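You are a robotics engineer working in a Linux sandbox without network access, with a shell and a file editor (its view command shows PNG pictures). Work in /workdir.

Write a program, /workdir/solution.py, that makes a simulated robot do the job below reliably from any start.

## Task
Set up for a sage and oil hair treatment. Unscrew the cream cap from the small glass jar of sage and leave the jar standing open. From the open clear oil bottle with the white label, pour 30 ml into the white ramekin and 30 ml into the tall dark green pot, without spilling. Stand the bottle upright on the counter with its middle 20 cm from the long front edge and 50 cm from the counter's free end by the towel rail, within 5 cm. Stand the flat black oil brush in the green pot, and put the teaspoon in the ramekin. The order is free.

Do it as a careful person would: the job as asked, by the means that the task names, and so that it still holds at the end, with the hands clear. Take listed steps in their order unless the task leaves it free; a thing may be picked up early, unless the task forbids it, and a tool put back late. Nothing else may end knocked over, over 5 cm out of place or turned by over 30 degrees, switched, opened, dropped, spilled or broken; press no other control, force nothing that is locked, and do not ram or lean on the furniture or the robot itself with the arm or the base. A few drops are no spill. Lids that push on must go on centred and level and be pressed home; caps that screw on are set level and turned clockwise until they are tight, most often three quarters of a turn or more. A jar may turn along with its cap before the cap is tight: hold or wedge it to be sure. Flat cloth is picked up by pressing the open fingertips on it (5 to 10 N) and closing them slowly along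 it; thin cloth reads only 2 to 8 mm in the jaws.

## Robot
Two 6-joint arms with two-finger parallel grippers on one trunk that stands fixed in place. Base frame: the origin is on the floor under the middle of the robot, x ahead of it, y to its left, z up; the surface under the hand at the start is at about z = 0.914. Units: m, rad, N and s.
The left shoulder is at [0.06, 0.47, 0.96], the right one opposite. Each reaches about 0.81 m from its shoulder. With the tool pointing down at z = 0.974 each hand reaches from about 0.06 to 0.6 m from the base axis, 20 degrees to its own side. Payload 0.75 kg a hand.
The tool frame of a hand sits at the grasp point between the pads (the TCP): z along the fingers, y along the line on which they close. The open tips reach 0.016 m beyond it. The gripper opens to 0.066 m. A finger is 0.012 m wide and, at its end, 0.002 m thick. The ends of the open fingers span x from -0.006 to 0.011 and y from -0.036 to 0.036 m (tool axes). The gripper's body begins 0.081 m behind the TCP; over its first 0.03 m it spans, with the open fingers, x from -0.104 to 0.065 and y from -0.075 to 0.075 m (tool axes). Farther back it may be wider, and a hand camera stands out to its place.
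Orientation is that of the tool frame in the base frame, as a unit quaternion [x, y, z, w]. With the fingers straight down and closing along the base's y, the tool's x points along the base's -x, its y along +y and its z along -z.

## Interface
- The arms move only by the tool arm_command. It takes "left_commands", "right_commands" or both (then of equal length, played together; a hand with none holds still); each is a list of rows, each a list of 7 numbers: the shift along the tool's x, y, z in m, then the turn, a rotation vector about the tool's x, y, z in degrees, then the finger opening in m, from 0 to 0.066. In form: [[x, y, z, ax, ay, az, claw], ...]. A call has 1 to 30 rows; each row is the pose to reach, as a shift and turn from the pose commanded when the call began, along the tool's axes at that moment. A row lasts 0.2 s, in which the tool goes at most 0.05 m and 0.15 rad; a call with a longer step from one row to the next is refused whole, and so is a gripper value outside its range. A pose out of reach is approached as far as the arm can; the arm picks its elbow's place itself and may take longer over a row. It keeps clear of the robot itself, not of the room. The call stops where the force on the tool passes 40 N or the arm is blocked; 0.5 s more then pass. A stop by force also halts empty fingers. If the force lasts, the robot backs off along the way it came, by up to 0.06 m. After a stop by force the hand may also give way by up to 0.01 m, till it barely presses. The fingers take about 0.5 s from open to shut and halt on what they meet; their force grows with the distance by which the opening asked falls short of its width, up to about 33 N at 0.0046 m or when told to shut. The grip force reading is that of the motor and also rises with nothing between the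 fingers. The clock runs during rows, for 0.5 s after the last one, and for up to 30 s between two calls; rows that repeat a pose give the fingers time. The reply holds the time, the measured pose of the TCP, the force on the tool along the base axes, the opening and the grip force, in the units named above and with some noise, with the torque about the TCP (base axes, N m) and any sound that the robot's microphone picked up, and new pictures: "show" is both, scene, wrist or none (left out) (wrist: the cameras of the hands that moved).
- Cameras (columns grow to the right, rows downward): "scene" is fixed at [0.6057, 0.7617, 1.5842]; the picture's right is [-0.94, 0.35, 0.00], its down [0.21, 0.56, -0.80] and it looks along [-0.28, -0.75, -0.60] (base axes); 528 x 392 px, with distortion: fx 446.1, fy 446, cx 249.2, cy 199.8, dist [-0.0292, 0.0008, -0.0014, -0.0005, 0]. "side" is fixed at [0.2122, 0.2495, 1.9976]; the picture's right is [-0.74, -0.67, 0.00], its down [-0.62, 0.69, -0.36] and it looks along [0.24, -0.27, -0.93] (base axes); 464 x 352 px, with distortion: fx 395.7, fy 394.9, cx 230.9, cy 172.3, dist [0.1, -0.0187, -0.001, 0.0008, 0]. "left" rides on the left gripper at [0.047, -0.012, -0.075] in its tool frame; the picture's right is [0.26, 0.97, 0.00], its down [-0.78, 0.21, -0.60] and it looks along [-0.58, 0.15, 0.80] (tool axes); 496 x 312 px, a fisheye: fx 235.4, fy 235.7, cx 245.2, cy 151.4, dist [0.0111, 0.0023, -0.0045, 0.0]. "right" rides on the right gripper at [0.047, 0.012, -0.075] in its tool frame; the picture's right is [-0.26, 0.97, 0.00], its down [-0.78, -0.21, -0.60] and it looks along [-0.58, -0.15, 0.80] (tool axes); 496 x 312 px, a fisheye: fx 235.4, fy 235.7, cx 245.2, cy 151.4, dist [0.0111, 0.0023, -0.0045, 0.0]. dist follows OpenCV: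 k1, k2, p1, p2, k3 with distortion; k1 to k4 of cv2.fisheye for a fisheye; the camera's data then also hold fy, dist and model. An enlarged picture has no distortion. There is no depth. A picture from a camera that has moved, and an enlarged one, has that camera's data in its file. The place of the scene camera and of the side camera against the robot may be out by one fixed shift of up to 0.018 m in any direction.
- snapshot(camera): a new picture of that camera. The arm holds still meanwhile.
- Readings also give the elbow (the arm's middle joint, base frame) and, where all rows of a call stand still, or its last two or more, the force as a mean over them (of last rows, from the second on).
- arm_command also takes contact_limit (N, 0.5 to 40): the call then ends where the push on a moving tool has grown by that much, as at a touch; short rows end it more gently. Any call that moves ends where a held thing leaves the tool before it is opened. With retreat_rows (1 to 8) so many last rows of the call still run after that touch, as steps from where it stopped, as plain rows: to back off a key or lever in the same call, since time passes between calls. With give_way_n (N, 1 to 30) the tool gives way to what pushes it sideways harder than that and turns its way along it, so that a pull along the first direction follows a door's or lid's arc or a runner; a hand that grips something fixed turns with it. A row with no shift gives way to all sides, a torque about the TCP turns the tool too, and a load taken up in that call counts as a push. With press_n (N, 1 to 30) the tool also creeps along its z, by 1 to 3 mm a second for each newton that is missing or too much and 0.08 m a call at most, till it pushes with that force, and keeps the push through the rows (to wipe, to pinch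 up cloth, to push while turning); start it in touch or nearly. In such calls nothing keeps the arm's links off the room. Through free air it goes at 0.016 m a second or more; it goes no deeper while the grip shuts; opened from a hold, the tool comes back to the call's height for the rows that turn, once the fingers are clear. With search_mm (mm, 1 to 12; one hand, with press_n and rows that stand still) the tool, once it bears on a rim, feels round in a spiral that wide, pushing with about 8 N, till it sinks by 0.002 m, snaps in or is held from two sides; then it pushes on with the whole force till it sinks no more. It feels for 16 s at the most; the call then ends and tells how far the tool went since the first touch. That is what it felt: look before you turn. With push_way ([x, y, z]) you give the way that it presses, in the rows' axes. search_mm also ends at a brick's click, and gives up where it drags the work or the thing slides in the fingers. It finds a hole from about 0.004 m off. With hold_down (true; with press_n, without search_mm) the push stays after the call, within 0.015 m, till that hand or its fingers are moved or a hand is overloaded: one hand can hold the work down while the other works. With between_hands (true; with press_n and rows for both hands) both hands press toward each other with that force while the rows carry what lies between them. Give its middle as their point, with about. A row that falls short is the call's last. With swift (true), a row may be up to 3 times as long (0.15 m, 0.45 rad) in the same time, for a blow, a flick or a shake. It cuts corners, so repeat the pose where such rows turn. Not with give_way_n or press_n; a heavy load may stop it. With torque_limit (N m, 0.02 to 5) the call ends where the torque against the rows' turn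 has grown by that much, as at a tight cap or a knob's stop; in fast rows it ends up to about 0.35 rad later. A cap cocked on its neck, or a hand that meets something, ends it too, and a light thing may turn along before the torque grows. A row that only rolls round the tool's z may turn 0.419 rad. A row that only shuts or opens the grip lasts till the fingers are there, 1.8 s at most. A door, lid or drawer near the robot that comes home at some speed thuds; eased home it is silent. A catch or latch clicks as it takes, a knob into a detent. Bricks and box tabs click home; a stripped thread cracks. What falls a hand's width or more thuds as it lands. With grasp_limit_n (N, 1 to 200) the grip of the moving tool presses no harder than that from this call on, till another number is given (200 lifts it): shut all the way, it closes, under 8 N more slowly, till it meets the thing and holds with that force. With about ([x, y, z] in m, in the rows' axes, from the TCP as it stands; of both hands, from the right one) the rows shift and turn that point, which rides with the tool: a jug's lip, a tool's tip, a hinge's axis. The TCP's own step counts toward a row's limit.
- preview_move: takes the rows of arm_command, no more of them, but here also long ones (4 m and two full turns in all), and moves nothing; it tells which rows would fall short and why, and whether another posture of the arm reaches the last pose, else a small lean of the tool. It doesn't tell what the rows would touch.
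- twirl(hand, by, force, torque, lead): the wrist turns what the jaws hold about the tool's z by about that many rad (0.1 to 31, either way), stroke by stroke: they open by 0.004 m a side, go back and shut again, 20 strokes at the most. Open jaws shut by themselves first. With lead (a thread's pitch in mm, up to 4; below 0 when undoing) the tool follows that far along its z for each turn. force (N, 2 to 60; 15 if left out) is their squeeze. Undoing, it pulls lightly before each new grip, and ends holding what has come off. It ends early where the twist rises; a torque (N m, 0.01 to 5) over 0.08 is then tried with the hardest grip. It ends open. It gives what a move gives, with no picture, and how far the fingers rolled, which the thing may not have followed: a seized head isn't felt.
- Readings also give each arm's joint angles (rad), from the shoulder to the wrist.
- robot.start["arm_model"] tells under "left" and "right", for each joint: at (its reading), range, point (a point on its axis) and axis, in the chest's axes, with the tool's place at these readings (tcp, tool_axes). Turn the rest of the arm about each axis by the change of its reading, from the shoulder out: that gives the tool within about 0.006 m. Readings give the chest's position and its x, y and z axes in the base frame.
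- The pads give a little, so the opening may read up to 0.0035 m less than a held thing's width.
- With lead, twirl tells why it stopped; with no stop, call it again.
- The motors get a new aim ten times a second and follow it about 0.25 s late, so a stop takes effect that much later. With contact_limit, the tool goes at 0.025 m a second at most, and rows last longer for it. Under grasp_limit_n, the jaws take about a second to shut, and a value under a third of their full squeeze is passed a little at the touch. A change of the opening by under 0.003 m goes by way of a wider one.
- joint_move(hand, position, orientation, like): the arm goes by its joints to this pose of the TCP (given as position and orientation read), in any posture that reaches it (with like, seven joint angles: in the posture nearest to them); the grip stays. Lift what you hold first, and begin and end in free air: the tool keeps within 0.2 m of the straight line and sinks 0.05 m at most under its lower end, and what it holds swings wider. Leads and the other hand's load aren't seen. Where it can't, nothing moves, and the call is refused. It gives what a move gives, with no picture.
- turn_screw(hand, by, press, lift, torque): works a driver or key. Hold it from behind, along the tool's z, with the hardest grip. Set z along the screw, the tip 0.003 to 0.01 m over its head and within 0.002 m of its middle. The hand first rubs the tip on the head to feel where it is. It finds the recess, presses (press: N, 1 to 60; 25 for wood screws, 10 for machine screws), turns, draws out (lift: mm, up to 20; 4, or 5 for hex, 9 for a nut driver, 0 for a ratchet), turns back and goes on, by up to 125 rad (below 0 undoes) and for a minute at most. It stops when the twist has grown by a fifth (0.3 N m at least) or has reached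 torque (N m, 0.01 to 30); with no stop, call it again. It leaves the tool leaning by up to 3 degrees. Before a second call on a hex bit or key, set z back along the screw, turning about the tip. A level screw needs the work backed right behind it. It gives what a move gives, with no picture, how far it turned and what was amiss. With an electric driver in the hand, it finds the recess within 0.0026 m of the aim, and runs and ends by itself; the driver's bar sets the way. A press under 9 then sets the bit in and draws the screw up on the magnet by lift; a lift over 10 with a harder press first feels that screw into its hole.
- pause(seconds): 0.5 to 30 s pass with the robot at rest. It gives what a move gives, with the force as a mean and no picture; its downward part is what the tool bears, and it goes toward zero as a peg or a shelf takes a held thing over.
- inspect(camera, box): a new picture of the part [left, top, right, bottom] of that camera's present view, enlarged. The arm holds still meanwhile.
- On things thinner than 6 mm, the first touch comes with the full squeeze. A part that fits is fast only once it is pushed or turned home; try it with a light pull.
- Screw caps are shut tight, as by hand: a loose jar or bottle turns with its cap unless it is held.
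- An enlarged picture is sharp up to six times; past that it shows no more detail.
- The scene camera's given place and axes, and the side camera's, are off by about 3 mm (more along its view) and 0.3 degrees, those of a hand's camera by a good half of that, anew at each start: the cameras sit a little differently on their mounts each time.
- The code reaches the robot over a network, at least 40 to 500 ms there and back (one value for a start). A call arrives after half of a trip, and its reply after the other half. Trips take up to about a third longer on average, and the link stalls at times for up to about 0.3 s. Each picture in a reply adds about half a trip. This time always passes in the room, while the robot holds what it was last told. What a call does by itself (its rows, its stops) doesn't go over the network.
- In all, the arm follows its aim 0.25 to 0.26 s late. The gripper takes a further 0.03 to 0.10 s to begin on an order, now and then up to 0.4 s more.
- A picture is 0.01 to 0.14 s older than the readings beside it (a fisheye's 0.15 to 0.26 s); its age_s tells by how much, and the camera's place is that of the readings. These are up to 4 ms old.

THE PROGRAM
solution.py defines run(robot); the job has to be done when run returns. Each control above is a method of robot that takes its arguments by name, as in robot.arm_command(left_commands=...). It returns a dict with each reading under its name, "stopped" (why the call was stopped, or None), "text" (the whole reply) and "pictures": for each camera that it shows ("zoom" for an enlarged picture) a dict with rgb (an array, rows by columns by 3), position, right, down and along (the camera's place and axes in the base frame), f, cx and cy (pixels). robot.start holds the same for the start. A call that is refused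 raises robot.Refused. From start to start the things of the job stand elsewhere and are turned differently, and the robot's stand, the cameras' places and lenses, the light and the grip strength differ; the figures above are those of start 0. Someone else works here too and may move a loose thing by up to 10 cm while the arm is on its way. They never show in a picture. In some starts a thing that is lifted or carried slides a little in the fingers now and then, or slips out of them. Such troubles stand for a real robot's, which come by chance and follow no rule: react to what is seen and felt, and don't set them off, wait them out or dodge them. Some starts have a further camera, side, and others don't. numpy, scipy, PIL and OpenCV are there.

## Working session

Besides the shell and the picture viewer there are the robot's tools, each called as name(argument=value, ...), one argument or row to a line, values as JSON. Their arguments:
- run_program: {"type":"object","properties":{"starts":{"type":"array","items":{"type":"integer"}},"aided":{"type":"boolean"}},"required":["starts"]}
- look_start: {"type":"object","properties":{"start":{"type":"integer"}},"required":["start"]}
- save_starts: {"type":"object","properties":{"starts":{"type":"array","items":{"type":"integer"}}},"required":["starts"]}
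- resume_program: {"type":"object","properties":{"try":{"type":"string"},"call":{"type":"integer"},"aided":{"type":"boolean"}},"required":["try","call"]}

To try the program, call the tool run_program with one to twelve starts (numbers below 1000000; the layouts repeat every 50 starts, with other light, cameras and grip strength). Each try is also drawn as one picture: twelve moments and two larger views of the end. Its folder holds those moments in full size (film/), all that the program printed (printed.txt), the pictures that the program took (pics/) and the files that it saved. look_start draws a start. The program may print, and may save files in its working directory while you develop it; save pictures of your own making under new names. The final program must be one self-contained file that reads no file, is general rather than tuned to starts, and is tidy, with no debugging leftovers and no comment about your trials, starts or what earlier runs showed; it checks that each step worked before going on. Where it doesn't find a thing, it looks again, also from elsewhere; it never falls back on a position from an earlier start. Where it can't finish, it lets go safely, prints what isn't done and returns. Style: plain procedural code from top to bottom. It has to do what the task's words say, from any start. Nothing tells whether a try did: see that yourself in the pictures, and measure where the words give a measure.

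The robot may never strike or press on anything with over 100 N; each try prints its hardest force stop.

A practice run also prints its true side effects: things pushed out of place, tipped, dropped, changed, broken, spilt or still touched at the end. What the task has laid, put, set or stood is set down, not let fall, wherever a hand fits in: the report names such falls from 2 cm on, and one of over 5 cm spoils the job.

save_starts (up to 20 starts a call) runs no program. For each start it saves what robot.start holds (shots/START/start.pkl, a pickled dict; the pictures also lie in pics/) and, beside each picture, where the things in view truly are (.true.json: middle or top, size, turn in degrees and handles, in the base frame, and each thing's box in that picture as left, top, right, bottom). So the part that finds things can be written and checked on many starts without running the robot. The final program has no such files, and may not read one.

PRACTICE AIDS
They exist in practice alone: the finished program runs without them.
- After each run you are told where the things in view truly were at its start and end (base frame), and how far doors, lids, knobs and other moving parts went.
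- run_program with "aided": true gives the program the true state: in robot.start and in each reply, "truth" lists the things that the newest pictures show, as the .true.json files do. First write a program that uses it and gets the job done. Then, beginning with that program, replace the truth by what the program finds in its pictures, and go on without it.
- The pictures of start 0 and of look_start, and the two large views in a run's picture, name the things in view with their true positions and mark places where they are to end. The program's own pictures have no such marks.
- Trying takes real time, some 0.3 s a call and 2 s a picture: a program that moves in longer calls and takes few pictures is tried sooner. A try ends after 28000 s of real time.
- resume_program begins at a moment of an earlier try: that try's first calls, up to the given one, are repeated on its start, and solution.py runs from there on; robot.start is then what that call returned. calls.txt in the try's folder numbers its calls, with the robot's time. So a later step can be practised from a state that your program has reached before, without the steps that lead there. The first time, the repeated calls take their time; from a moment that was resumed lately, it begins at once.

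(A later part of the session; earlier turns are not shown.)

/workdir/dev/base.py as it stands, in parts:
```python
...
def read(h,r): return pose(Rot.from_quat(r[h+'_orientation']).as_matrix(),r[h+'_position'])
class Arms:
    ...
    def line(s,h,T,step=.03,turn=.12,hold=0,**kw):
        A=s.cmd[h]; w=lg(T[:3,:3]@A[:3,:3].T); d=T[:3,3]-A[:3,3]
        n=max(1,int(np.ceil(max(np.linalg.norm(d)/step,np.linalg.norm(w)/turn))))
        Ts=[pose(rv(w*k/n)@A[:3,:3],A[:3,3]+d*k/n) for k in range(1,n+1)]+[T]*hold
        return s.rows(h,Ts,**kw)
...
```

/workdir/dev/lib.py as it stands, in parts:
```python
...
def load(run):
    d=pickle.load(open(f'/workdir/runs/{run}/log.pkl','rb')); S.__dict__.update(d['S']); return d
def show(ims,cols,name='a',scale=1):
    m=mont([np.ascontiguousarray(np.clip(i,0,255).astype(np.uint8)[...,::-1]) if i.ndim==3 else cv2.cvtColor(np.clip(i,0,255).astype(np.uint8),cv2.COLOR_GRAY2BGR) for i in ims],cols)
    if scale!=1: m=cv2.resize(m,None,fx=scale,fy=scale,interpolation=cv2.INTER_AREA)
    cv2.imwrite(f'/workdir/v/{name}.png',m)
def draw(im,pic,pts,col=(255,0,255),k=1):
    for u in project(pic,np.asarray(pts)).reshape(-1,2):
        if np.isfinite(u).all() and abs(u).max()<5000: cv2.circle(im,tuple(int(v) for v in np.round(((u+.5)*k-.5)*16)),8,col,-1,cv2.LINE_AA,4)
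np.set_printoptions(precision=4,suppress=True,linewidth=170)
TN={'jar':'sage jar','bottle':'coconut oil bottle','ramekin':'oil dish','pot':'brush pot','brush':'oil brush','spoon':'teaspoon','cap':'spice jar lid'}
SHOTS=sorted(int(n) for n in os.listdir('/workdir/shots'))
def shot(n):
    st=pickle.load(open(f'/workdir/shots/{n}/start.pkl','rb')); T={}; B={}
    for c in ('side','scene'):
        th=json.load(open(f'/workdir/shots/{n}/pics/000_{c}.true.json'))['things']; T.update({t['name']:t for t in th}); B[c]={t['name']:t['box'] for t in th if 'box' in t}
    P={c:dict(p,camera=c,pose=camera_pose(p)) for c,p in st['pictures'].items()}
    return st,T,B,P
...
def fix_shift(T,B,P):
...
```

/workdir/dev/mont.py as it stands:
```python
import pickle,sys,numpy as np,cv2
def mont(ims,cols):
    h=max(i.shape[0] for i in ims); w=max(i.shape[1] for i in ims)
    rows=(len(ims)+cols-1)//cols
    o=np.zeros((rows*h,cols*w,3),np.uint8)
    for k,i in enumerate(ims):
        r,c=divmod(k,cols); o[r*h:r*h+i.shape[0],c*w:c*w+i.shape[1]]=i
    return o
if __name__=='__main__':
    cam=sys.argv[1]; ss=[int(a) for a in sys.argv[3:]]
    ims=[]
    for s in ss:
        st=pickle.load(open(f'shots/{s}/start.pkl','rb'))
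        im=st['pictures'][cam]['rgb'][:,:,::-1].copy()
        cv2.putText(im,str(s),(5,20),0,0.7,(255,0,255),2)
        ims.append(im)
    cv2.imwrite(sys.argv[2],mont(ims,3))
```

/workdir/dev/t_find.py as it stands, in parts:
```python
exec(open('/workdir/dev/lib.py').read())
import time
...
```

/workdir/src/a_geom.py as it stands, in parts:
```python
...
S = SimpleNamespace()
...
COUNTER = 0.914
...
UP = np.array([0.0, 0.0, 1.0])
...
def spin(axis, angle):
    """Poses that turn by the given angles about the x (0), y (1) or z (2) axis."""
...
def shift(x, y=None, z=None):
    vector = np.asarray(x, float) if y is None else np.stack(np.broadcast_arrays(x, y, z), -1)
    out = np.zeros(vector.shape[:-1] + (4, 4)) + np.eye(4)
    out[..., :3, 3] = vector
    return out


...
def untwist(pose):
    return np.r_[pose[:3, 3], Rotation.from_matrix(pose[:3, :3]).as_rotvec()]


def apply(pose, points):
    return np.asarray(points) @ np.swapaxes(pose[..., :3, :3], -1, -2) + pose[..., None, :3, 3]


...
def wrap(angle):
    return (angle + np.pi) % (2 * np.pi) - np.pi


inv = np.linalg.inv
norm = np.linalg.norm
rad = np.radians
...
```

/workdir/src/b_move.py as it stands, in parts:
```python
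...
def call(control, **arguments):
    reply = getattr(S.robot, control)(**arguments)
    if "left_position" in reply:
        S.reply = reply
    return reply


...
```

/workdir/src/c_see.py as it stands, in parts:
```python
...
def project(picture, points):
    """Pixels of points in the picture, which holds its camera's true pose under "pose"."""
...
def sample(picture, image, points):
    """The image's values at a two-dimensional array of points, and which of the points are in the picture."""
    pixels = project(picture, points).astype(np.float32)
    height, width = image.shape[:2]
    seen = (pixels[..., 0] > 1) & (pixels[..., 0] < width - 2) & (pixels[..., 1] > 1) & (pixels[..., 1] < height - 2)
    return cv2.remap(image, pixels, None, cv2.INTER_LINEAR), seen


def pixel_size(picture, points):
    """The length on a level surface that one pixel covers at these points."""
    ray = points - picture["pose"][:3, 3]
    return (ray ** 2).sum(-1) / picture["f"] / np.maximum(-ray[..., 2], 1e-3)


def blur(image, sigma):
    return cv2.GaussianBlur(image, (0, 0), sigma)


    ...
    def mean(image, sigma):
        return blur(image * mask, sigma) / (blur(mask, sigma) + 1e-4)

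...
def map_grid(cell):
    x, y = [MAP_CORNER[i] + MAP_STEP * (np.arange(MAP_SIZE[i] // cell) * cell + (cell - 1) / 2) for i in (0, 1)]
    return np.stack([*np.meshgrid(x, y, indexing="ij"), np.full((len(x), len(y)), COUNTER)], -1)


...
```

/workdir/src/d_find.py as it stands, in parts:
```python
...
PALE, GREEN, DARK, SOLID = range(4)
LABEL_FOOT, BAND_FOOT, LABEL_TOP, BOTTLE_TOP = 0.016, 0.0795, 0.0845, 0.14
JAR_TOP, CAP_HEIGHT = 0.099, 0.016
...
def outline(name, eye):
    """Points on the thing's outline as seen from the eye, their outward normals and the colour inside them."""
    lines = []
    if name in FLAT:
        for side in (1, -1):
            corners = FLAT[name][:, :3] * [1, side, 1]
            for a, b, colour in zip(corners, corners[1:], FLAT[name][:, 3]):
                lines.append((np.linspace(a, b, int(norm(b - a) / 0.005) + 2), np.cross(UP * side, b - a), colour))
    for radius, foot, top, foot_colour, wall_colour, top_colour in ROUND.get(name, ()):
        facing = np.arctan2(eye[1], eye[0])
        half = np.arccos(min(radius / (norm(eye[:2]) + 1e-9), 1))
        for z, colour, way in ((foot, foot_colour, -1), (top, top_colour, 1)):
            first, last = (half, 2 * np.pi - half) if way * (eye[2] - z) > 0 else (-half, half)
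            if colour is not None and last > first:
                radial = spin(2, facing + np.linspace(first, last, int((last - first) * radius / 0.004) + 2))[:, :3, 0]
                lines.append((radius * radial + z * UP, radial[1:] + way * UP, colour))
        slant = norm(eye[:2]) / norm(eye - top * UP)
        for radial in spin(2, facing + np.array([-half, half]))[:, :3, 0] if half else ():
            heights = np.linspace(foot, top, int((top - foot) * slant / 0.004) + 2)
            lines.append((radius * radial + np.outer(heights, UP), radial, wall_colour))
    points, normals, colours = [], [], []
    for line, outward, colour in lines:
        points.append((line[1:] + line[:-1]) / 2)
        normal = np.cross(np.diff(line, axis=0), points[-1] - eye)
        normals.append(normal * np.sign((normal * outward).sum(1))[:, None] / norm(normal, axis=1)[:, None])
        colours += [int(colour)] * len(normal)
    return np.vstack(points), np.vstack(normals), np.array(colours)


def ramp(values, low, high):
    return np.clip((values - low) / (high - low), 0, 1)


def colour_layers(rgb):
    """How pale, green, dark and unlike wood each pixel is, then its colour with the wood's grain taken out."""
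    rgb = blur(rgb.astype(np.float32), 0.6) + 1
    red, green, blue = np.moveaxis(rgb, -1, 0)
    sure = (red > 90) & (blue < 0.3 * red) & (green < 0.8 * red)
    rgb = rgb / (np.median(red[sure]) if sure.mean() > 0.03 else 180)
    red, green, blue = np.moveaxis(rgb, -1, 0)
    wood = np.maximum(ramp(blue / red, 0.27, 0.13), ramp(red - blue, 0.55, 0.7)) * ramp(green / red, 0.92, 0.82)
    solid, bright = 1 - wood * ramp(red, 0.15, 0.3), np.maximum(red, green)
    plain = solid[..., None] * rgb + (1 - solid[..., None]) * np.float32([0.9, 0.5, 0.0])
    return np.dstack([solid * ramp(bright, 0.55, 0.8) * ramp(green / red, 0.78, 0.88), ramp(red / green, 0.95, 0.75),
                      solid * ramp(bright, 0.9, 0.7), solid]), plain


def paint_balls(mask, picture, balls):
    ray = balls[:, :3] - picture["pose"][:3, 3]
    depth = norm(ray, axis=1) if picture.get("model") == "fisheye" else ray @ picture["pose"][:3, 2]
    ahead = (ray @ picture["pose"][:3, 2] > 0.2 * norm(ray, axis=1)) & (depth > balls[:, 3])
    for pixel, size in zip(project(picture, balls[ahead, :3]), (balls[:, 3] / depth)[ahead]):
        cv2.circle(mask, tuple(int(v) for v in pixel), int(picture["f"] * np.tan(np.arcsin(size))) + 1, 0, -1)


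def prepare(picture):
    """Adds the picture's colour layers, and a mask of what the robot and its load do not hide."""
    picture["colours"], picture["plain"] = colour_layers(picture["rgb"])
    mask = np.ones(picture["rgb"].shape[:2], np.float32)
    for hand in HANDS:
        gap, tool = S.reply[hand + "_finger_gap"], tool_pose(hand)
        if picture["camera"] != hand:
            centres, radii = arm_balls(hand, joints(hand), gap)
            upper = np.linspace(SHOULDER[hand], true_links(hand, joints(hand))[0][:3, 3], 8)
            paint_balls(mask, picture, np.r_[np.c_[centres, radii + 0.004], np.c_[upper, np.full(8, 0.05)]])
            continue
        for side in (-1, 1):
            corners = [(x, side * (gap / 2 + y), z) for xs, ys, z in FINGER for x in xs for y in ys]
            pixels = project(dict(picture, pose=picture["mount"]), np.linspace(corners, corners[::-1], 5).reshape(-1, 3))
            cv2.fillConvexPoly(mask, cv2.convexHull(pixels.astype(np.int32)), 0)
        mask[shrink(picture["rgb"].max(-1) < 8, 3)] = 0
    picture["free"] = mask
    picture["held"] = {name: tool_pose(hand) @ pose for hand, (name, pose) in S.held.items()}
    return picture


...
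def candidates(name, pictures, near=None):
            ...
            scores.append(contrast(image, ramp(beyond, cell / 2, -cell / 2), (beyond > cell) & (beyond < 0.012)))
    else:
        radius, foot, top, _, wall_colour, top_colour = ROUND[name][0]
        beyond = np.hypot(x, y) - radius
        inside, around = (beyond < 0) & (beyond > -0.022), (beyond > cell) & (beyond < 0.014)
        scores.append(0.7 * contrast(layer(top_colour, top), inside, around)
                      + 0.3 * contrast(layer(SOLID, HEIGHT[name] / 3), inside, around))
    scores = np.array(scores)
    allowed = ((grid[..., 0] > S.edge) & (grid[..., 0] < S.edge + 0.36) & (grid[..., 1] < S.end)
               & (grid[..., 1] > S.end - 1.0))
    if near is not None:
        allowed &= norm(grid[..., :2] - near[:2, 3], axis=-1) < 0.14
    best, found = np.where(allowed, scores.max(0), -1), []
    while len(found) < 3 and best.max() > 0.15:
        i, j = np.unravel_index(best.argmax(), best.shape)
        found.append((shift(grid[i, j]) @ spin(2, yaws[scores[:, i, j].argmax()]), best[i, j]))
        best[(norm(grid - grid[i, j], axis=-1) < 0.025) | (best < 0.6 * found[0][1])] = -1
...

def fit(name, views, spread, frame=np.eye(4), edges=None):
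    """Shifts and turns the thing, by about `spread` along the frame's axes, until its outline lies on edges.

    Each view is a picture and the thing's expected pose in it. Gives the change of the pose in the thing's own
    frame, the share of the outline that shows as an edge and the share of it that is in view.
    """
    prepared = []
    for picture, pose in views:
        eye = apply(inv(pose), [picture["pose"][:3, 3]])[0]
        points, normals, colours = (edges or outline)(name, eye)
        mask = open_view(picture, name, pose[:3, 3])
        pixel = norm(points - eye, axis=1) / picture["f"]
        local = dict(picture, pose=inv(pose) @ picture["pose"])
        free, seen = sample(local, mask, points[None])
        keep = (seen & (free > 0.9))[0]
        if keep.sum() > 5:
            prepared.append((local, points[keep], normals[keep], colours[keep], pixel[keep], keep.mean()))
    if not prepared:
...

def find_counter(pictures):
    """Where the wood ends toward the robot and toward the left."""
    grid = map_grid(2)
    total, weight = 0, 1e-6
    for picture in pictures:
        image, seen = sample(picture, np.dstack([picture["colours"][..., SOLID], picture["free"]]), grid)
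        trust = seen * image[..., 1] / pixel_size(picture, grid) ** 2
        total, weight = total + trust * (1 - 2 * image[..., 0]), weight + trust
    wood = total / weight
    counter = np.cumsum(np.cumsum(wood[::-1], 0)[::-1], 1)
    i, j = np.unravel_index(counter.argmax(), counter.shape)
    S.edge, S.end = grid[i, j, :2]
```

View /workdir/v/a.png

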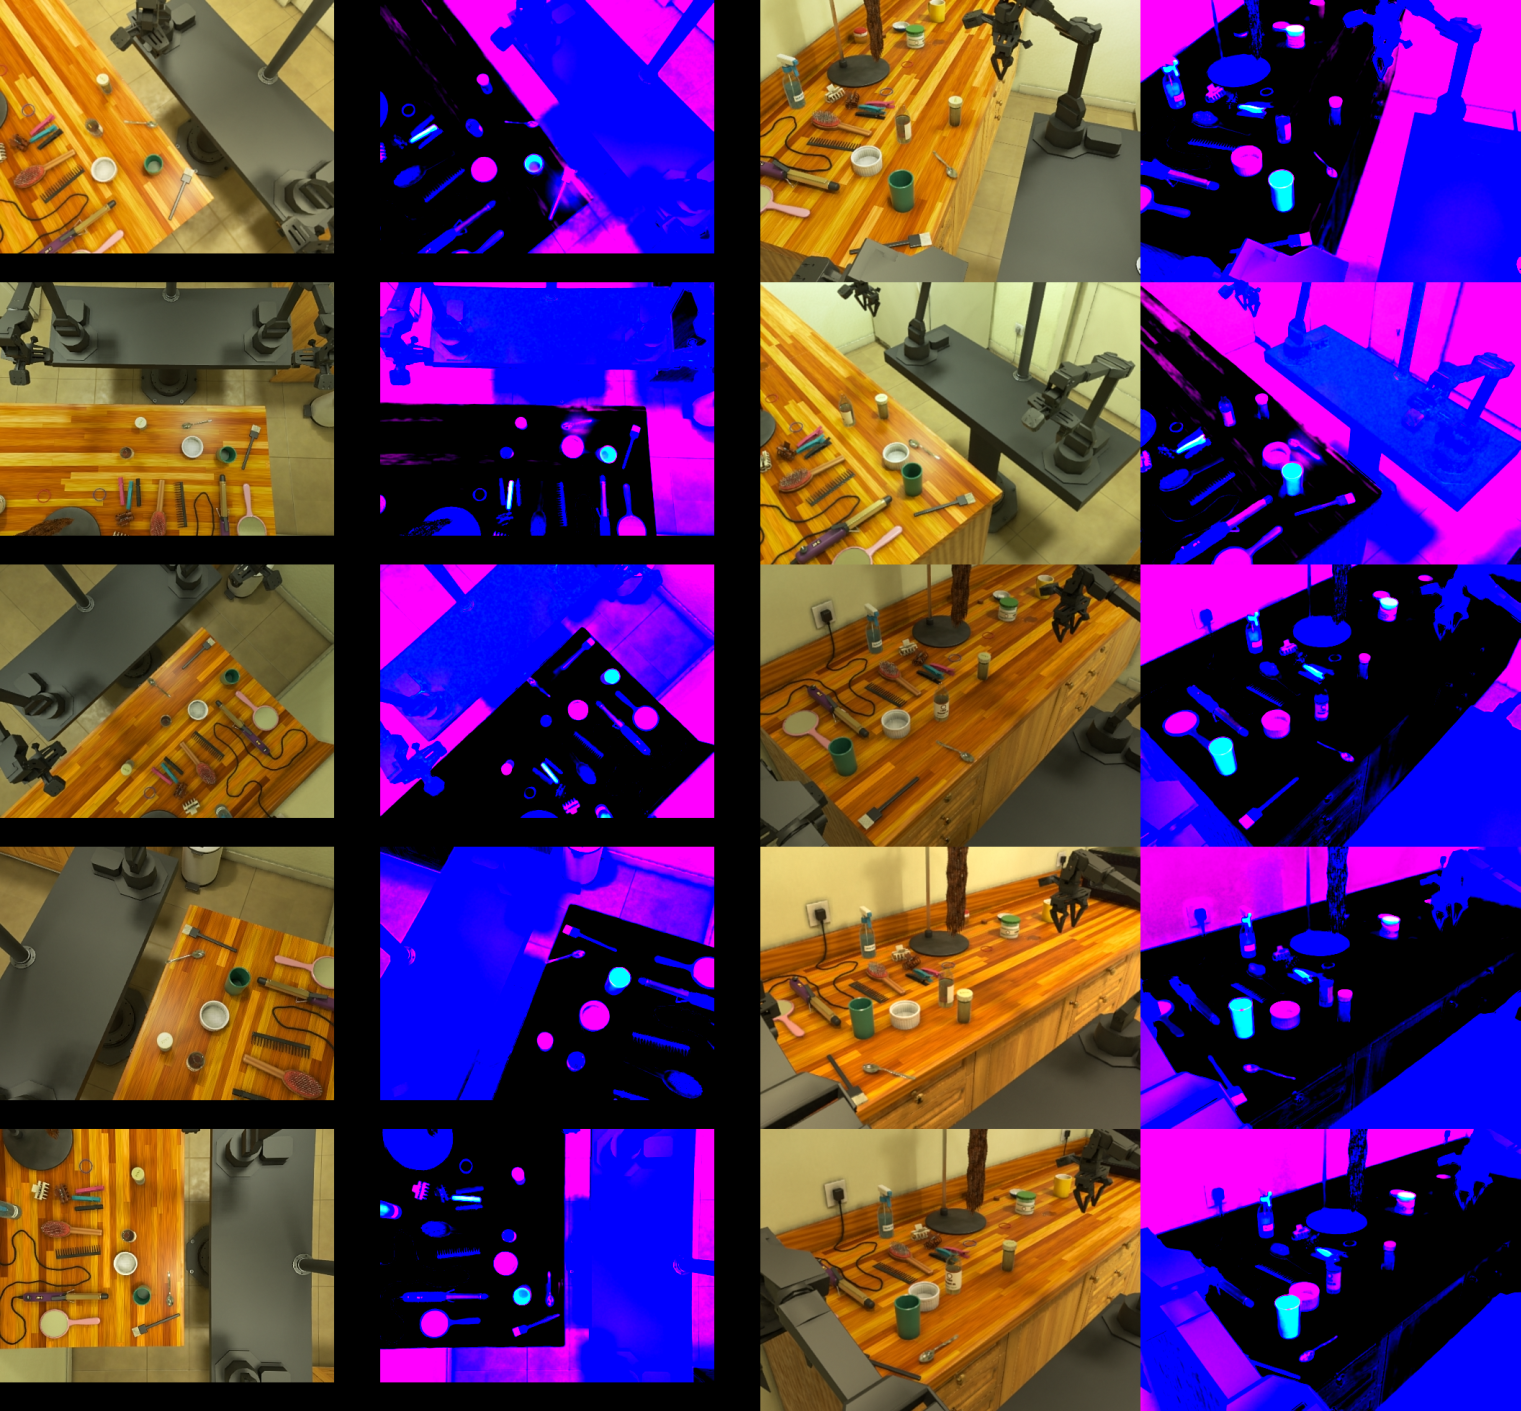

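```bash
cd /workdir; python3 - <<'E'
import re
s=open('src/d_find.py').read()
a=s.index('def colour_layers'); b=s.index('def paint_balls')
s=s[:a]+'''def colour_layers(picture):
    """How pale, green, dark and unlike wood each pixel is, and its colour with the wood's grain and glare taken out."""
    rgb = blur(picture["rgb"].astype(np.float32), 0.6) + 1
    red, green, blue = np.moveaxis(rgb, -1, 0)
    sure = (red > 90) & (blue < 0.3 * red) & (green < 0.8 * red)
    rgb = rgb / (np.median(red[sure]) if sure.mean() > 0.03 else 180)
    red, green, blue = np.moveaxis(rgb, -1, 0)
    orange = np.float32((red > 0.75) & (green < 0.85 * red))
    span = min(0.03 * picture["f"] / max(picture["pose"][2, 3] - COUNTER, 0.1), 50)
    glare = np.maximum(blur(blue * orange, span) / (blur(orange, span) + 0.05) - 0.05, 0)
    wood = ramp((blue - glare) / red, 0.27, 0.13) * ramp((green - glare / 2) / red, 0.92, 0.82)
    solid, bright = 1 - wood * ramp(red, 0.15, 0.3), np.maximum(red, green)
    plain = solid[..., None] * rgb + (1 - solid[..., None]) * np.float32([0.9, 0.5, 0.0])
    return np.dstack([solid * ramp(bright, 0.55, 0.8) * ramp(green / red, 0.78, 0.88), ramp(red / green, 0.95, 0.75),
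                      solid * ramp(bright - glare, 0.9, 0.7), solid]), plain


'''+s[b:]
s=s.replace('colour_layers(picture["rgb"])','colour_layers(picture)')
a=s.index('def find_counter')
s=s[:a]+'''def find_counter(pictures):
    """Where the wood ends toward the robot and toward the left."""
    grid = map_grid(2)
    wood = np.full(grid.shape[:2], np.nan)
    for picture in pictures:
        image, seen = sample(picture, np.dstack([picture["colours"][..., SOLID], picture["free"]]), grid)
        seen &= (image[..., 1] > 0.9) & (pixel_size(picture, grid) < 0.008)
        wood = np.fmin(wood, np.where(seen, 1 - 2 * image[..., 0], np.nan))
    wood = np.nan_to_num(wood) * (grid[..., 1] > -0.4)
    counter = np.cumsum(np.cumsum(wood[::-1], 0)[::-1], 1)
    i, j = np.unravel_index(counter.argmax(), counter.shape)
    S.edge, S.end = grid[i, j, :2]
'''
open('src/d_find.py','w').write(s)
E
(timeout 550 python3 dev/t_find.py side,scene $(seq 0 34) 2>&1 | tail -30 > v/o1.txt) & timeout 550 python3 dev/t_find.py side,scene $(seq 35 49) 50 53 64 65 66 67 68 103 151 202 304 555 1006 2007 5008 10009 77710 123411 500012 999913 2>&1 | tail -40 | cut -c1-150; wait; cat v/o1.txt
```

```text
38 spoon [ 243. -226.] 105 [[0.53, 1.0, 0.47], [0.36, 1.0, 0.47], [0.33, 1.0, 0.51]]
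45 counter [-17.  -6.]
46 spoon [ 205. -328.] 64 [[0.62, 0.86, 0.53], [0.62, 0.72, 0.54], [0.27, 0.85, 0.52]]
49 bottle [-125.  423.] 0 [[0.33, 1.0, 0.32], [0.24, 1.0, 0.37], [0.24, 1.0, 0.32]]
50 spoon [306. 265.] 171 [[0.68, 0.81, 0.47], [0.63, 1.0, 0.55], [0.39, 1.0, 0.51]]
64 counter [-76.  -8.]
65 counter [-44.  -4.]
202 counter [-40.  -2.]
304 spoon [ 311. -113.] -138 [[0.43, 1.0, 0.47], [0.32, 1.0, 0.47], [0.23, 1.0, 0.5]]
555 spoon [230. 200.] 79 [[0.52, 1.0, 0.55], [0.51, 1.0, 0.49], [0.51, 1.0, 0.48]]
10009 spoon [272. 256.] 167 [[0.68, 0.83, 0.46], [0.6, 0.86, 0.49], [0.57, 1.0, 0.55]]
999913 counter [-16.  -5.]
counter [[-76. -17.  -2.   5.   7.]
 [ -8.  -6.  -5.  -2.  10.]]
pot      35 0.38 3.20 7.95 | 0.00 0.00 0.00 | 0.47 0.54 0.67 | 1.00 1.00 1.00 | 0.56 0.72 0.82 | 0.00 0.00 0.00
ramekin  35 0.36 1.83 4.26 | 0.00 0.00 0.00 | 0.76 0.94 0.97 | 1.00 1.00 1.00 | 0.70 0.78 0.85 | 0.00 0.00 0.00
jar      35 0.37 3.13 7.08 | 0.00 0.00 0.00 | 0.65 0.77 0.93 | 1.00 1.00 1.00 | 0.65 0.76 0.84 | 0.00 0.00 0.38
bottle   34 0.56 3.80 7.52 | 0.00 0.00 0.00 | 0.51 0.77 0.84 | 1.00 1.00 1.00 | 0.34 0.59 0.75 | 0.00 0.32 0.73
brush    35 0.73 3.00 5.10 | 0.00 0.30 0.77 | 0.77 0.89 0.92 | 1.00 1.00 1.00 | 0.63 0.83 0.90 | 0.20 0.67 0.88
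spoon    29 0.51 2.16 4.93 | 0.05 0.66 2.35 | 0.47 0.70 0.88 | 1.00 1.00 1.00 | 0.47 0.69 0.84 | 0.31 0.45 0.68
47.202269077301025
1 spoon [ 280. -102.] -32 [[0.5, 1.0, 0.45], [0.37, 1.0, 0.48], [0.35, 1.0, 0.5]]
7 spoon [ 307. -163.] -177 [[0.5, 1.0, 0.54], [0.51, 1.0, 0.51], [0.33, 1.0, 0.51]]
9 spoon [245. 245.] 180 [[0.5, 0.88, 0.5], [0.48, 1.0, 0.48], [0.46, 0.78, 0.48]]
11 spoon [240. 278.] -50 [[0.56, 1.0, 0.51], [0.52, 1.0, 0.47], [0.5, 1.0, 0.48]]
14 counter [  3. 228.]
14 spoon [ 236. -171.] -89 [[0.48, 1.0, 0.51], [0.44, 1.0, 0.48], [0.34, 1.0, 0.51]]
15 counter [-53.  18.]
17 bottle [134. -70.] 0 [[0.63, 1.0, 0.35], [0.49, 1.0, 0.4], [0.31, 1.0, 0.28]]
20 spoon [ 263. -229.] 17 [[0.62, 1.0, 0.48], [0.45, 1.0, 0.48], [0.37, 1.0, 0.49]]
23 counter [-51.  -1.]
23 bottle [-115.  347.] 0 [[0.62, 1.0, 0.63]]
23 brush [208.  13.] -81 [[0.22, 0.92, 0.44], [0.14, 1.0, 0.41], [0.14, 0.79, 0.38]]
28 counter [-72.  -6.]
28 bottle [-13.   2.] 0 [[0.52, 1.0, 0.53], [0.35, 1.0, 0.46], [0.3, 1.0, 0.37]]
31 spoon [182. 147.] 106 [[0.56, 0.75, 0.52], [0.49, 1.0, 0.46], [0.4, 1.0, 0.47]]
32 counter [-64.  -2.]
counter [[-72. -35.  -1.   5.   9.]
 [ -9.  -7.  -4.  -1. 228.]]
pot      35 0.32 2.69 9.14 | 0.00 0.00 0.00 | 0.42 0.56 0.69 | 1.00 1.00 1.00 | 0.59 0.72 0.80 | 0.00 0.00 0.00
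ramekin  35 0.30 1.86 3.97 | 0.00 0.00 0.00 | 0.78 0.94 0.99 | 1.00 1.00 1.00 | 0.68 0.77 0.85 | 0.00 0.00 0.00
jar      35 0.52 3.55 8.10 | 0.00 0.00 0.00 | 0.68 0.83 0.92 | 1.00 1.00 1.00 | 0.69 0.77 0.83 | 0.00 0.00 0.00
bottle   32 0.49 4.81 9.60 | 0.00 0.00 0.00 | 0.47 0.78 0.89 | 1.00 1.00 1.00 | 0.30 0.57 0.80 | 0.00 0.44 0.75
brush    34 0.61 2.94 4.93 | 0.01 0.24 0.88 | 0.65 0.89 0.93 | 0.99 1.00 1.00 | 0.69 0.84 0.90 | 0.45 0.69 0.89
spoon    28 0.55 2.30 5.62 | 0.15 0.77 2.19 | 0.55 0.73 0.92 | 1.00 1.00 1.00 | 0.49 0.69 0.88 | 0.33 0.42 0.68
47.72159171104431
```

```bash
cd /workdir; python3 - <<'E'
s=open('src/d_find.py').read()
a=s.index('    orange = np.float32'); b=s.index('    solid, bright')
s=s[:a]+'''    span = int(min(0.055 * picture["f"] / max(picture["pose"][2, 3] - COUNTER, 0.1), 150))
    glare = cv2.morphologyEx(blur(blue, span / 12), cv2.MORPH_OPEN, np.ones((span, span)))
    glare = np.clip(1.2 * glare - 0.12, 0, 0.45) * ramp(red, 0.85, 1.0)
    wood = ramp((blue - glare) / red, 0.27, 0.13) * ramp(green / red, 0.92, 0.82)
'''+s[b:]
s=s.replace("(grid[..., 0] < S.edge + 0.36)","(grid[..., 0] < S.edge + (0.29 if near is None else 0.36))")
s=s.replace('''np.dstack([picture["colours"][..., SOLID], picture["free"]]), grid)
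        seen &= (image[..., 1] > 0.9) & (pixel_size(picture, grid) < 0.008)
        wood = np.fmin(wood, np.where(seen, 1 - 2 * image[..., 0], np.nan))''','''np.dstack([picture["rgb"] + np.float32(1), picture["free"]]), grid)
        seen &= (image[..., 3] > 0.9) & (pixel_size(picture, grid) < 0.008)
        wood = np.fmin(wood, np.where(seen, 2 * ramp(image[..., 2] / image[..., 0], 0.36, 0.16) - 1, np.nan))''')
open('src/d_find.py','w').write(s)
E
cat > dev/tf.sh <<'E'
(timeout 550 python3 dev/t_find.py $1 $(seq 0 34) 2>&1 | tail -30 > v/o1.txt) & timeout 550 python3 dev/t_find.py $1 $(seq 35 49) 50 53 64 65 66 67 68 103 151 202 304 555 1006 2007 5008 10009 77710 123411 500012 999913 2>&1 | tail -40 | cut -c1-150; wait; cat v/o1.txt
E
bash dev/tf.sh side,scene
```

```text
/workdir/src/d_find.py:263: RuntimeWarning: invalid value encountered in divide
  wood = np.fmin(wood, np.where(seen, 2 * ramp(image[..., 2] / image[..., 0], 0.36, 0.16) - 1, np.nan))
40 counter [13. -4.]
47 counter [23. -8.]
53 counter [   7. -122.]
202 counter [26. -2.]
555 counter [26. -6.]
counter [[  -9.    3.    9.   12.   26.]
 [-122.   -7.   -5.   -2.   -1.]]
pot      35 0.47 2.52 5.19 | 0.00 0.00 0.00 | 0.51 0.57 0.71 | 1.00 1.00 1.00 | 0.45 0.71 0.81 | 0.00 0.00 0.00
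ramekin  35 0.13 1.91 3.42 | 0.00 0.00 0.00 | 0.83 0.93 0.97 | 1.00 1.00 1.00 | 0.69 0.78 0.84 | 0.00 0.00 0.00
jar      35 0.37 3.07 7.87 | 0.00 0.00 0.00 | 0.71 0.81 0.93 | 1.00 1.00 1.00 | 0.68 0.78 0.84 | 0.00 0.00 0.43
bottle   35 0.89 3.19 8.50 | 0.00 0.00 0.00 | 0.70 0.80 0.86 | 1.00 1.00 1.00 | 0.43 0.64 0.76 | 0.00 0.42 0.75
brush    35 0.30 2.51 5.11 | 0.02 0.23 0.77 | 0.68 0.88 0.92 | 1.00 1.00 1.00 | 0.60 0.80 0.89 | 0.25 0.65 0.90
spoon    35 0.32 2.23 4.03 | 0.01 0.65 2.06 | 0.64 0.80 0.88 | 1.00 1.00 1.00 | 0.55 0.78 0.89 | 0.00 0.37 0.74
48.176360845565796
/workdir/src/d_find.py:263: RuntimeWarning: invalid value encountered in divide
  wood = np.fmin(wood, np.where(seen, 2 * ramp(image[..., 2] / image[..., 0], 0.36, 0.16) - 1, np.nan))
0 counter [13.  0.]
0 bottle [  1. -10.] 0 [[0.72, 1.0, 0.41], [0.65, 1.0, 0.39], [0.13, 1.0, 0.33]]
7 counter [110.  -5.]
7 spoon [342.  25.] -175 [[0.62, 1.0, 0.57], [0.52, 1.0, 0.54], [0.48, 1.0, 0.5]]
11 counter [110.  -8.]
11 spoon [38. 79.] -165 [[0.62, 0.88, 0.63], [0.62, 1.0, 0.54], [0.52, 1.0, 0.5]]
15 counter [   5. -146.]
15 brush [-165. -235.] 82 [[0.17, 1.0, 0.58], [0.2, 1.0, 0.45], [0.16, 1.0, 0.45]]
15 spoon [  11. -642.] 13 [[0.65, 1.0, 0.5], [0.6, 1.0, 0.51], [0.46, 1.0, 0.54]]
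21 counter [27. -6.]
28 counter [-72.  -6.]
28 pot [-10.  -7.] 0 [[0.35, 1.0, 0.31]]
28 ramekin [ -53. -338.] 0 [[0.21, 1.0, 0.23], [0.19, 1.0, 0.16]]
counter [[ -72.    1.    9.   12.  110.]
 [-146.   -7.   -4.   -2.    0.]]
pot      34 0.06 2.28 9.06 | 0.00 0.00 0.00 | 0.50 0.64 0.77 | 1.00 1.00 1.00 | 0.60 0.72 0.79 | 0.00 0.00 0.00
ramekin  34 0.14 1.54 3.28 | 0.00 0.00 0.00 | 0.87 0.94 0.99 | 1.00 1.00 1.00 | 0.35 0.76 0.82 | 0.00 0.00 0.00
jar      35 0.79 3.55 7.97 | 0.00 0.00 0.00 | 0.73 0.84 0.92 | 0.69 1.00 1.00 | 0.34 0.77 0.83 | 0.00 0.00 0.41
brush    34 0.44 2.56 4.71 | 0.02 0.24 1.99 | 0.66 0.88 0.92 | 1.00 1.00 1.00 | 0.64 0.83 0.90 | 0.23 0.65 0.90
spoon    32 0.45 2.34 4.99 | 0.07 0.66 1.83 | 0.60 0.82 0.91 | 1.00 1.00 1.00 | 0.57 0.79 0.88 | 0.00 0.37 0.79
bottle   34 0.60 4.33 9.60 | 0.00 0.00 0.00 | 0.70 0.80 0.89 | 1.00 1.00 1.00 | 0.43 0.63 0.80 | 0.00 0.37 0.75
48.84029150009155
```

```bash
cd /workdir; python3 - <<'E'
s=open('src/d_find.py').read()
a=s.index('def find_counter')
s=s[:a]+'''def find_counter(pictures):
    """Where the wood ends toward the robot and toward the left."""
    grid = map_grid(2)
    wood = np.full(grid.shape[:2], np.nan)
    for picture in pictures:
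        image, seen = sample(picture, np.dstack([picture["colours"][..., SOLID], picture["free"]]), grid)
        seen &= (image[..., 1] > 0.9) & (pixel_size(picture, grid) < 0.008)
        wood = np.fmin(wood, np.where(seen, 1 - 2 * image[..., 0], np.nan))
    wood = np.where(wood > 0, wood, np.nan_to_num(wood) / 3) * (grid[..., 1] > -0.4)
    counter = np.cumsum(np.cumsum(wood[::-1], 0)[::-1], 1)
    i, j = np.unravel_index(counter.argmax(), counter.shape)
    S.edge, S.end = grid[i, j, :2]
'''
s=s.replace("0.016, 0.0795, 0.0845, 0.14","0.014, 0.0775, 0.0826, 0.14")
open('src/d_find.py','w').write(s)
E
cat > v/t.py <<'E'
exec(open('/workdir/dev/lib.py').read())
ims=[]
for run in ('008_start0','008_start3'):
    d=load(run); P=[p for p in d['pics'] if p['camera']=='right' and 'mount' in p]; b=[t for t in d['start']['truth'] if t['name']=='coconut oil bottle'][0]
    B=shift(*b['centre'][:2],COUNTER)@spin(2,rad(b['yaw'])); H=inv(P[7]['tool']['right'])@B; H[1,3]=0
    for p in (P[7],P[9],P[-1]):
        q=dict(p,pose=p['mount']); eye=(inv(H)@p['mount'])[:3,3]; f=np.arctan2(eye[1],eye[0])
        a,z=np.meshgrid(f+rad(np.arange(-75,75,.6)),np.arange(.1,.005,-.0002))
        pts=apply(H,np.stack([.024*np.cos(a),.024*np.sin(a),z],-1).reshape(-1,3)).reshape(*a.shape,3)
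        im=cv2.remap(p['rgb'],project(q,pts).astype(np.float32),None,cv2.INTER_CUBIC)
        for k in range(1,10): cv2.line(im,(0,int((.1-k*.01)/.0002)),(12,int((.1-k*.01)/.0002)),(255,0,255))
        for k in range(-360,360,30):
            x=int((k-np.degrees(f)+75)/.6); cv2.line(im,(x,0),(x,12),(255,0,255)); cv2.putText(im,str(k%360),(x-10,24),0,.35,(255,0,255))
        ims.append(im)
    print(np.degrees(f),eye)
show(ims,6)
E
python3 v/t.py
```

```text
148.16871736475863 [-0.0714  0.0443  0.0429]
136.9433311090689 [-0.061   0.057   0.0429]
```

View /workdir/v/a.png

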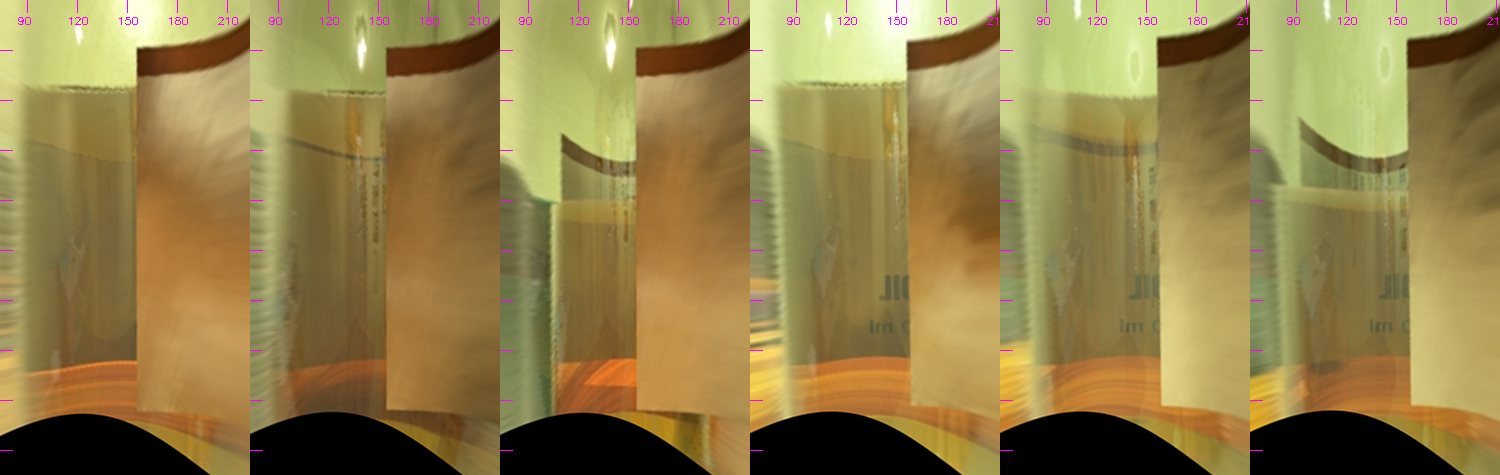

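```bash
cd /workdir; python3 - <<'E'
s=open('src/d_find.py').read()
s=s.replace('''    rgb = rgb / (np.median(red[sure]) if sure.mean() > 0.03 else 180)
''','''    picture["even"] = rgb = rgb / (np.median(red[sure]) if sure.mean() > 0.03 else 180)
''')
s=s.replace('''    points, normals, colours = [], [], []
    for line, outward, colour in lines:''','''    return edge_points(lines, eye)


def edge_points(lines, eye):
    points, normals, colours = [], [], []
    for line, outward, colour in lines:''')
s=s.replace("def fit(name, views, spread, frame=np.eye(4), edges=None):","def fit(name, views, spread, frame=np.eye(4), edges=outline):").replace("(edges or outline)(name, eye)","edges(name, eye)")
open('src/d_find.py','w').write(s)
E
cat > src/e_oil.py <<'E'


# ---------------------------------------------------------------- the bottle seen from close by

WINDOW_MIDDLE, WINDOW_HALF = rad(90), rad(65)
BOTTLE_RADIUS, OIL_RADIUS = 0.024, 0.0225
BOTTLE_PROFILE = np.array([(0.024, 0.098), (0.0225, 0.106), (0.0185, 0.114), (0.0105, 0.122), (0.0105, BOTTLE_TOP)])


def on_wall(angles, heights, radius=BOTTLE_RADIUS):
    return np.stack(np.broadcast_arrays(radius * np.cos(angles), radius * np.sin(angles), heights), -1)


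def label_edges(name, eye):
    """The bottle's sides, and the edges of its label and of the label's brown band on the side toward the eye."""
    facing, half = np.arctan2(eye[1], eye[0]), np.arccos(BOTTLE_RADIUS / norm(eye[:2]))
    heights = np.linspace(LABEL_FOOT, LABEL_TOP, 21)
    ends = [angle for angle in WINDOW_MIDDLE + np.array([-1, 1]) * WINDOW_HALF if abs(wrap(angle - facing)) < half - 0.15]
    lines = [(on_wall(angle, heights), spin(2, angle)[:3, 0] + spin(2, angle)[:3, 1], SOLID)
             for angle in [facing - half, facing + half, *ends]]
    for angle in facing + np.arange(0.15 - half, half - 0.2, 0.08):
        if abs(wrap(angle + 0.04 - WINDOW_MIDDLE)) > WINDOW_HALF + 0.1:
            lines += [(on_wall(angle + np.array([0, 0.08]), z), UP, SOLID) for z in (LABEL_FOOT, BAND_FOOT, LABEL_TOP)]
    return edge_points(lines, eye)


def fit_bottle(picture, pose, spread):
    """The bottle's pose in a picture from its side, and how well its edges fit.

    The spread is for shifts toward the camera, across and up, then for turns about these three ways.
    """
    bare = dict(picture, plain=2 * picture["even"], colours=np.ones_like(picture["colours"]),
                free=np.ones_like(picture["free"]))
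    for scale in (1, 0.4):
        eye = apply(inv(pose), [picture["pose"][:3, 3]])[0]
        frame = shift(0, 0, 0.05) @ spin(2, np.arctan2(eye[1], eye[0]))
        change, quality, _ = fit("bottle", [(bare, pose)], scale * np.array(spread), frame, label_edges)
        pose = pose @ change
    return pose, quality


def oil_level(picture, pose):
    """How high the oil stands in the nearly upright bottle, seen beside the label. None if it does not show."""
    eye = apply(inv(pose), [picture["pose"][:3, 3]])[0]
    angles = np.arctan2(eye[1], eye[0]) + rad(np.arange(-52, 53, 1.0))
    angles = angles[np.abs(wrap(angles - WINDOW_MIDDLE)) < WINDOW_HALF - rad(7)]
    if len(angles) < 8:
        return None
    levels = np.arange(0.024, 0.097, 0.0002)
    points = apply(pose, on_wall(angles, 0.0, OIL_RADIUS))
    rise = (pose[2, 3] + levels[:, None] * pose[2, 2] - points[:, 2]) / pose[2, 2]
    wall = sample(picture, np.log(picture["even"] + 0.05), points + rise[..., None] * pose[:3, 2])[0]
    return levels,wall
E
cat > v/t.py <<'E'
exec(open('/workdir/dev/lib.py').read())
ims=[]; ov=[]
for run in ('008_start0','008_start3'):
    d=load(run); S.place={}; S.held={}
    P=[p for p in d['pics'] if p['camera']=='right' and 'mount' in p]; b=[t for t in d['start']['truth'] if t['name']=='coconut oil bottle'][0]
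    B=shift(*b['centre'][:2],COUNTER)@spin(2,rad(b['yaw'])); H=inv(P[7]['tool']['right'])@B; H[1,3]=0
    for p in (P[5],P[7],P[9],P[-1]):
        S.reply=[e['r'] for e in d['log'][:p['n']] if 'left_position' in e['r']][-1]; prepare(p)
        T=p['tool']['right']; pose,ql=fit_bottle(p,T@H if p is not P[5] else B,[.004,.002 if p is not P[5] else .005,.004,rad(.7),rad(4),rad(6)])
        e=untwist(inv(T@H if p is not P[5] else B)@pose); print(round(ql,2),(e[:3]*1000).round(1),np.degrees(e[3:]).round(1),'tilt',np.degrees(np.arccos(pose[2,2])).round(1))
        im=cv2.resize(p['rgb'],None,fx=2,fy=2,interpolation=cv2.INTER_CUBIC); draw(im,p,apply(pose,label_edges('bottle',(inv(pose)@p['pose'])[:3,3])[0]),k=2); ov.append(im[:,260:700])
        lv,w=oil_level(p,pose); ims.append(np.repeat((np.exp(w)[::-1]-.05)*200,3,1))
show(ov,4,scale=.85); show(ims,8,'b')
E
python3 v/t.py
```

```text
0.96 [-2.3 -0.4  3.4] [-0.8 -1.2 -1.9] tilt 1.4
0.89 [-5.1  2.1  5.1] [ 1.2  1.3 -3.8] tilt 1.8
0.92 [-3.6 -0.1  5.5] [ 0.5  0.7 -5.7] tilt 3.7
0.88 [-6.2  3.   4.2] [ 0.7  1.6 -2.3] tilt 3.3
0.96 [-4.9 -3.   3.8] [ 0.3  0.  -2.2] tilt 0.3
0.9 [-5.4  2.2  6.3] [ 0.9  1.7 -3.8] tilt 2.0
0.9 [-5.6  2.2  3.7] [-1.9 -0.5 -3.6] tilt 7.5
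0.9 [-5.1  2.   6.3] [ 0.9  1.4 -4.4] tilt 8.9
```

View /workdir/v/a.png

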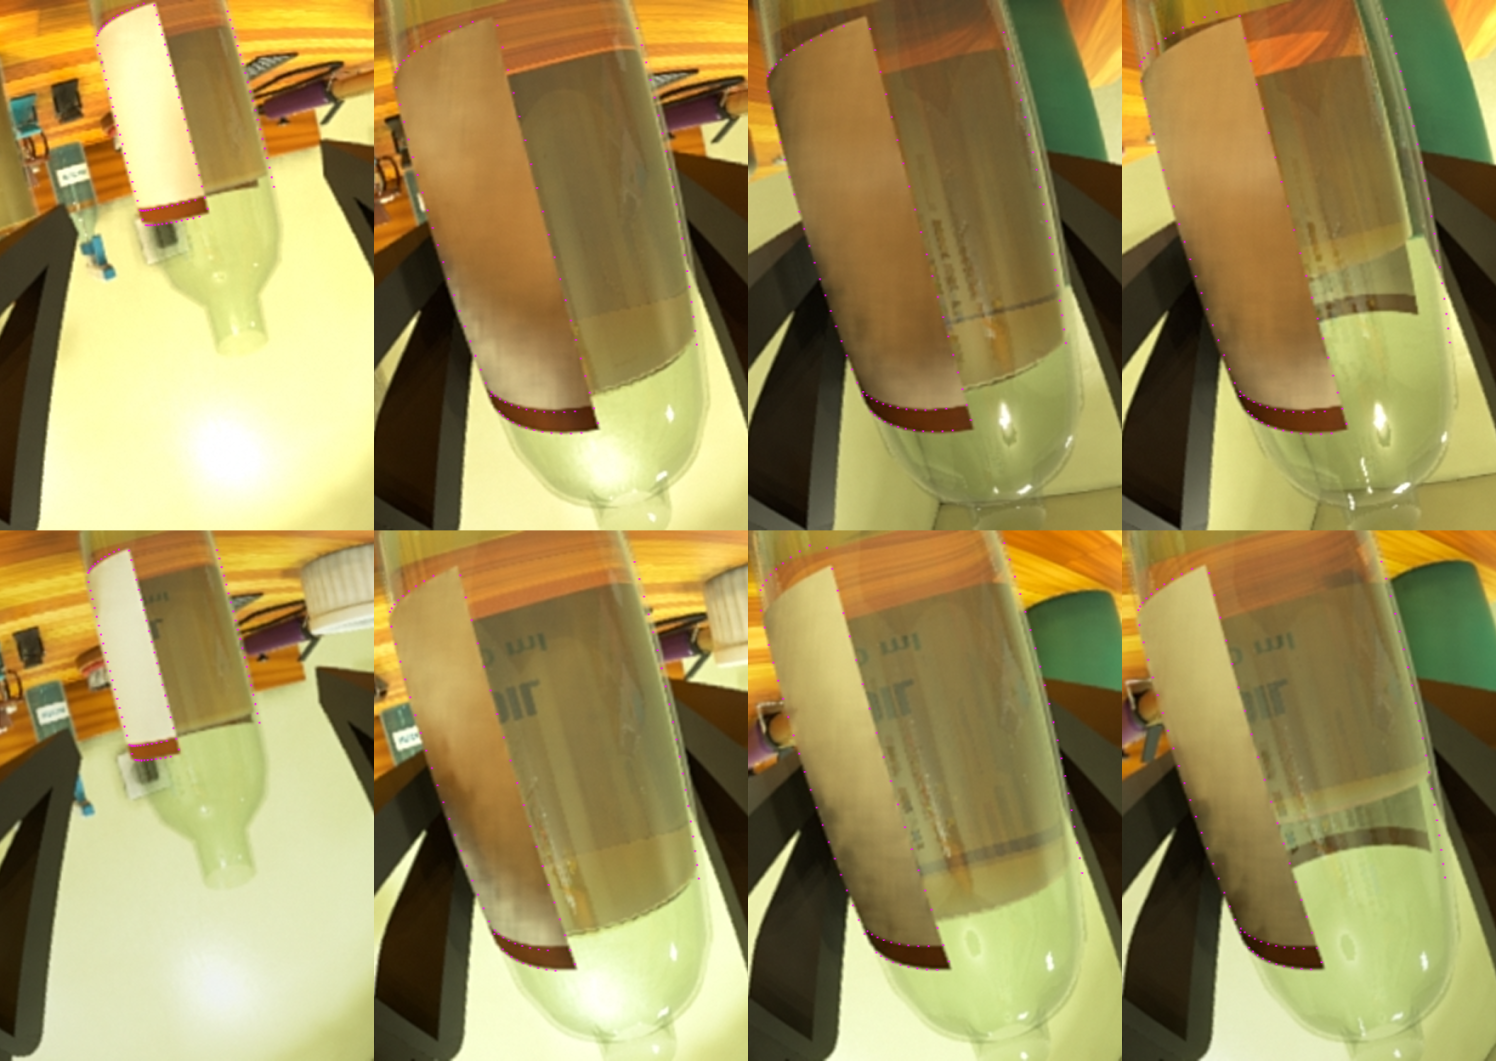

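View /workdir/v/b.png

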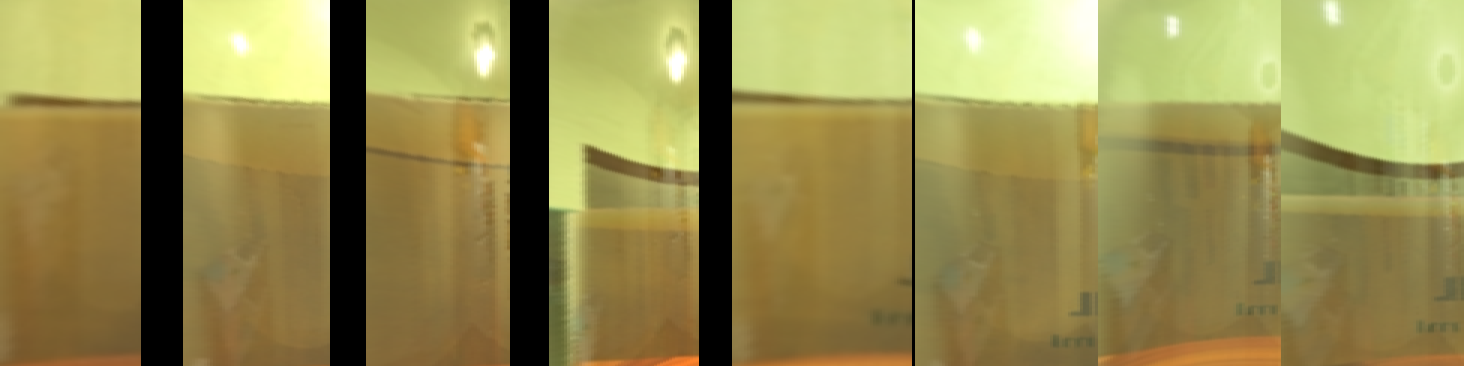

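```bash
cd /workdir; cat > v/t.py <<'E'
exec(open('/workdir/dev/lib.py').read())
st,T,B,P=shot(3); fix_shift(T,B,P)
def zoom(k,c):
    j=json.load(open(f'runs/004_start3/pics/{k}_zoom.json')); j['rgb']=cv2.imread(f'runs/004_start3/pics/{k}_zoom.png')[...,::-1].copy(); j['pose']=P[c]['pose']; return j
ims=[]
for k,name,W in (('002','bottle',.032),('001','jar',.032),('004','pot',.04),('003','ramekin',.052)):
    p=zoom(k,'scene'); t=T[TN[name]]; c=np.r_[t['centre'][:2],COUNTER]; v=c-p['pose'][:3,3]; el=np.arctan2(-v[2]-.05,norm(v[:2])); v[2]=0; D=norm(v); v/=D; u=np.cross(v,UP); print(name,D,p['pose'][2,3]-COUNTER,np.degrees(el))
    a,z=np.meshgrid(np.arange(-W,W,.0002),np.arange(.16,-.05,-.0002))
    im=cv2.remap(p['rgb'],project(p,c+a[...,None]*u+z[...,None]*UP).astype(np.float32),None,cv2.INTER_CUBIC)
    for k in range(-4,16): cv2.line(im,(0,int((.16-k*.01)/.0002)),(12+12*(k%5==0),int((.16-k*.01)/.0002)),(255,0,255))
    for s in np.arange(-.05,.051,.01): cv2.line(im,(int((s+W)/.0002),0),(int((s+W)/.0002),15+15*(abs(s)<1e-6)),(255,0,255))
    ims.append(im)
cv2.imwrite('v/a.png',np.hstack(ims)[...,::-1])
E
python3 v/t.py
```

```text
bottle 0.8659706851712723 0.88058713475405 43.80520769201309
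jar 0.977038673847784 0.88058713475405 40.36808597158707
pot 0.5771422507786629 0.88058713475405 55.206086594983
ramekin 0.7474889733863821 0.88058713475405 48.014290967781015
```

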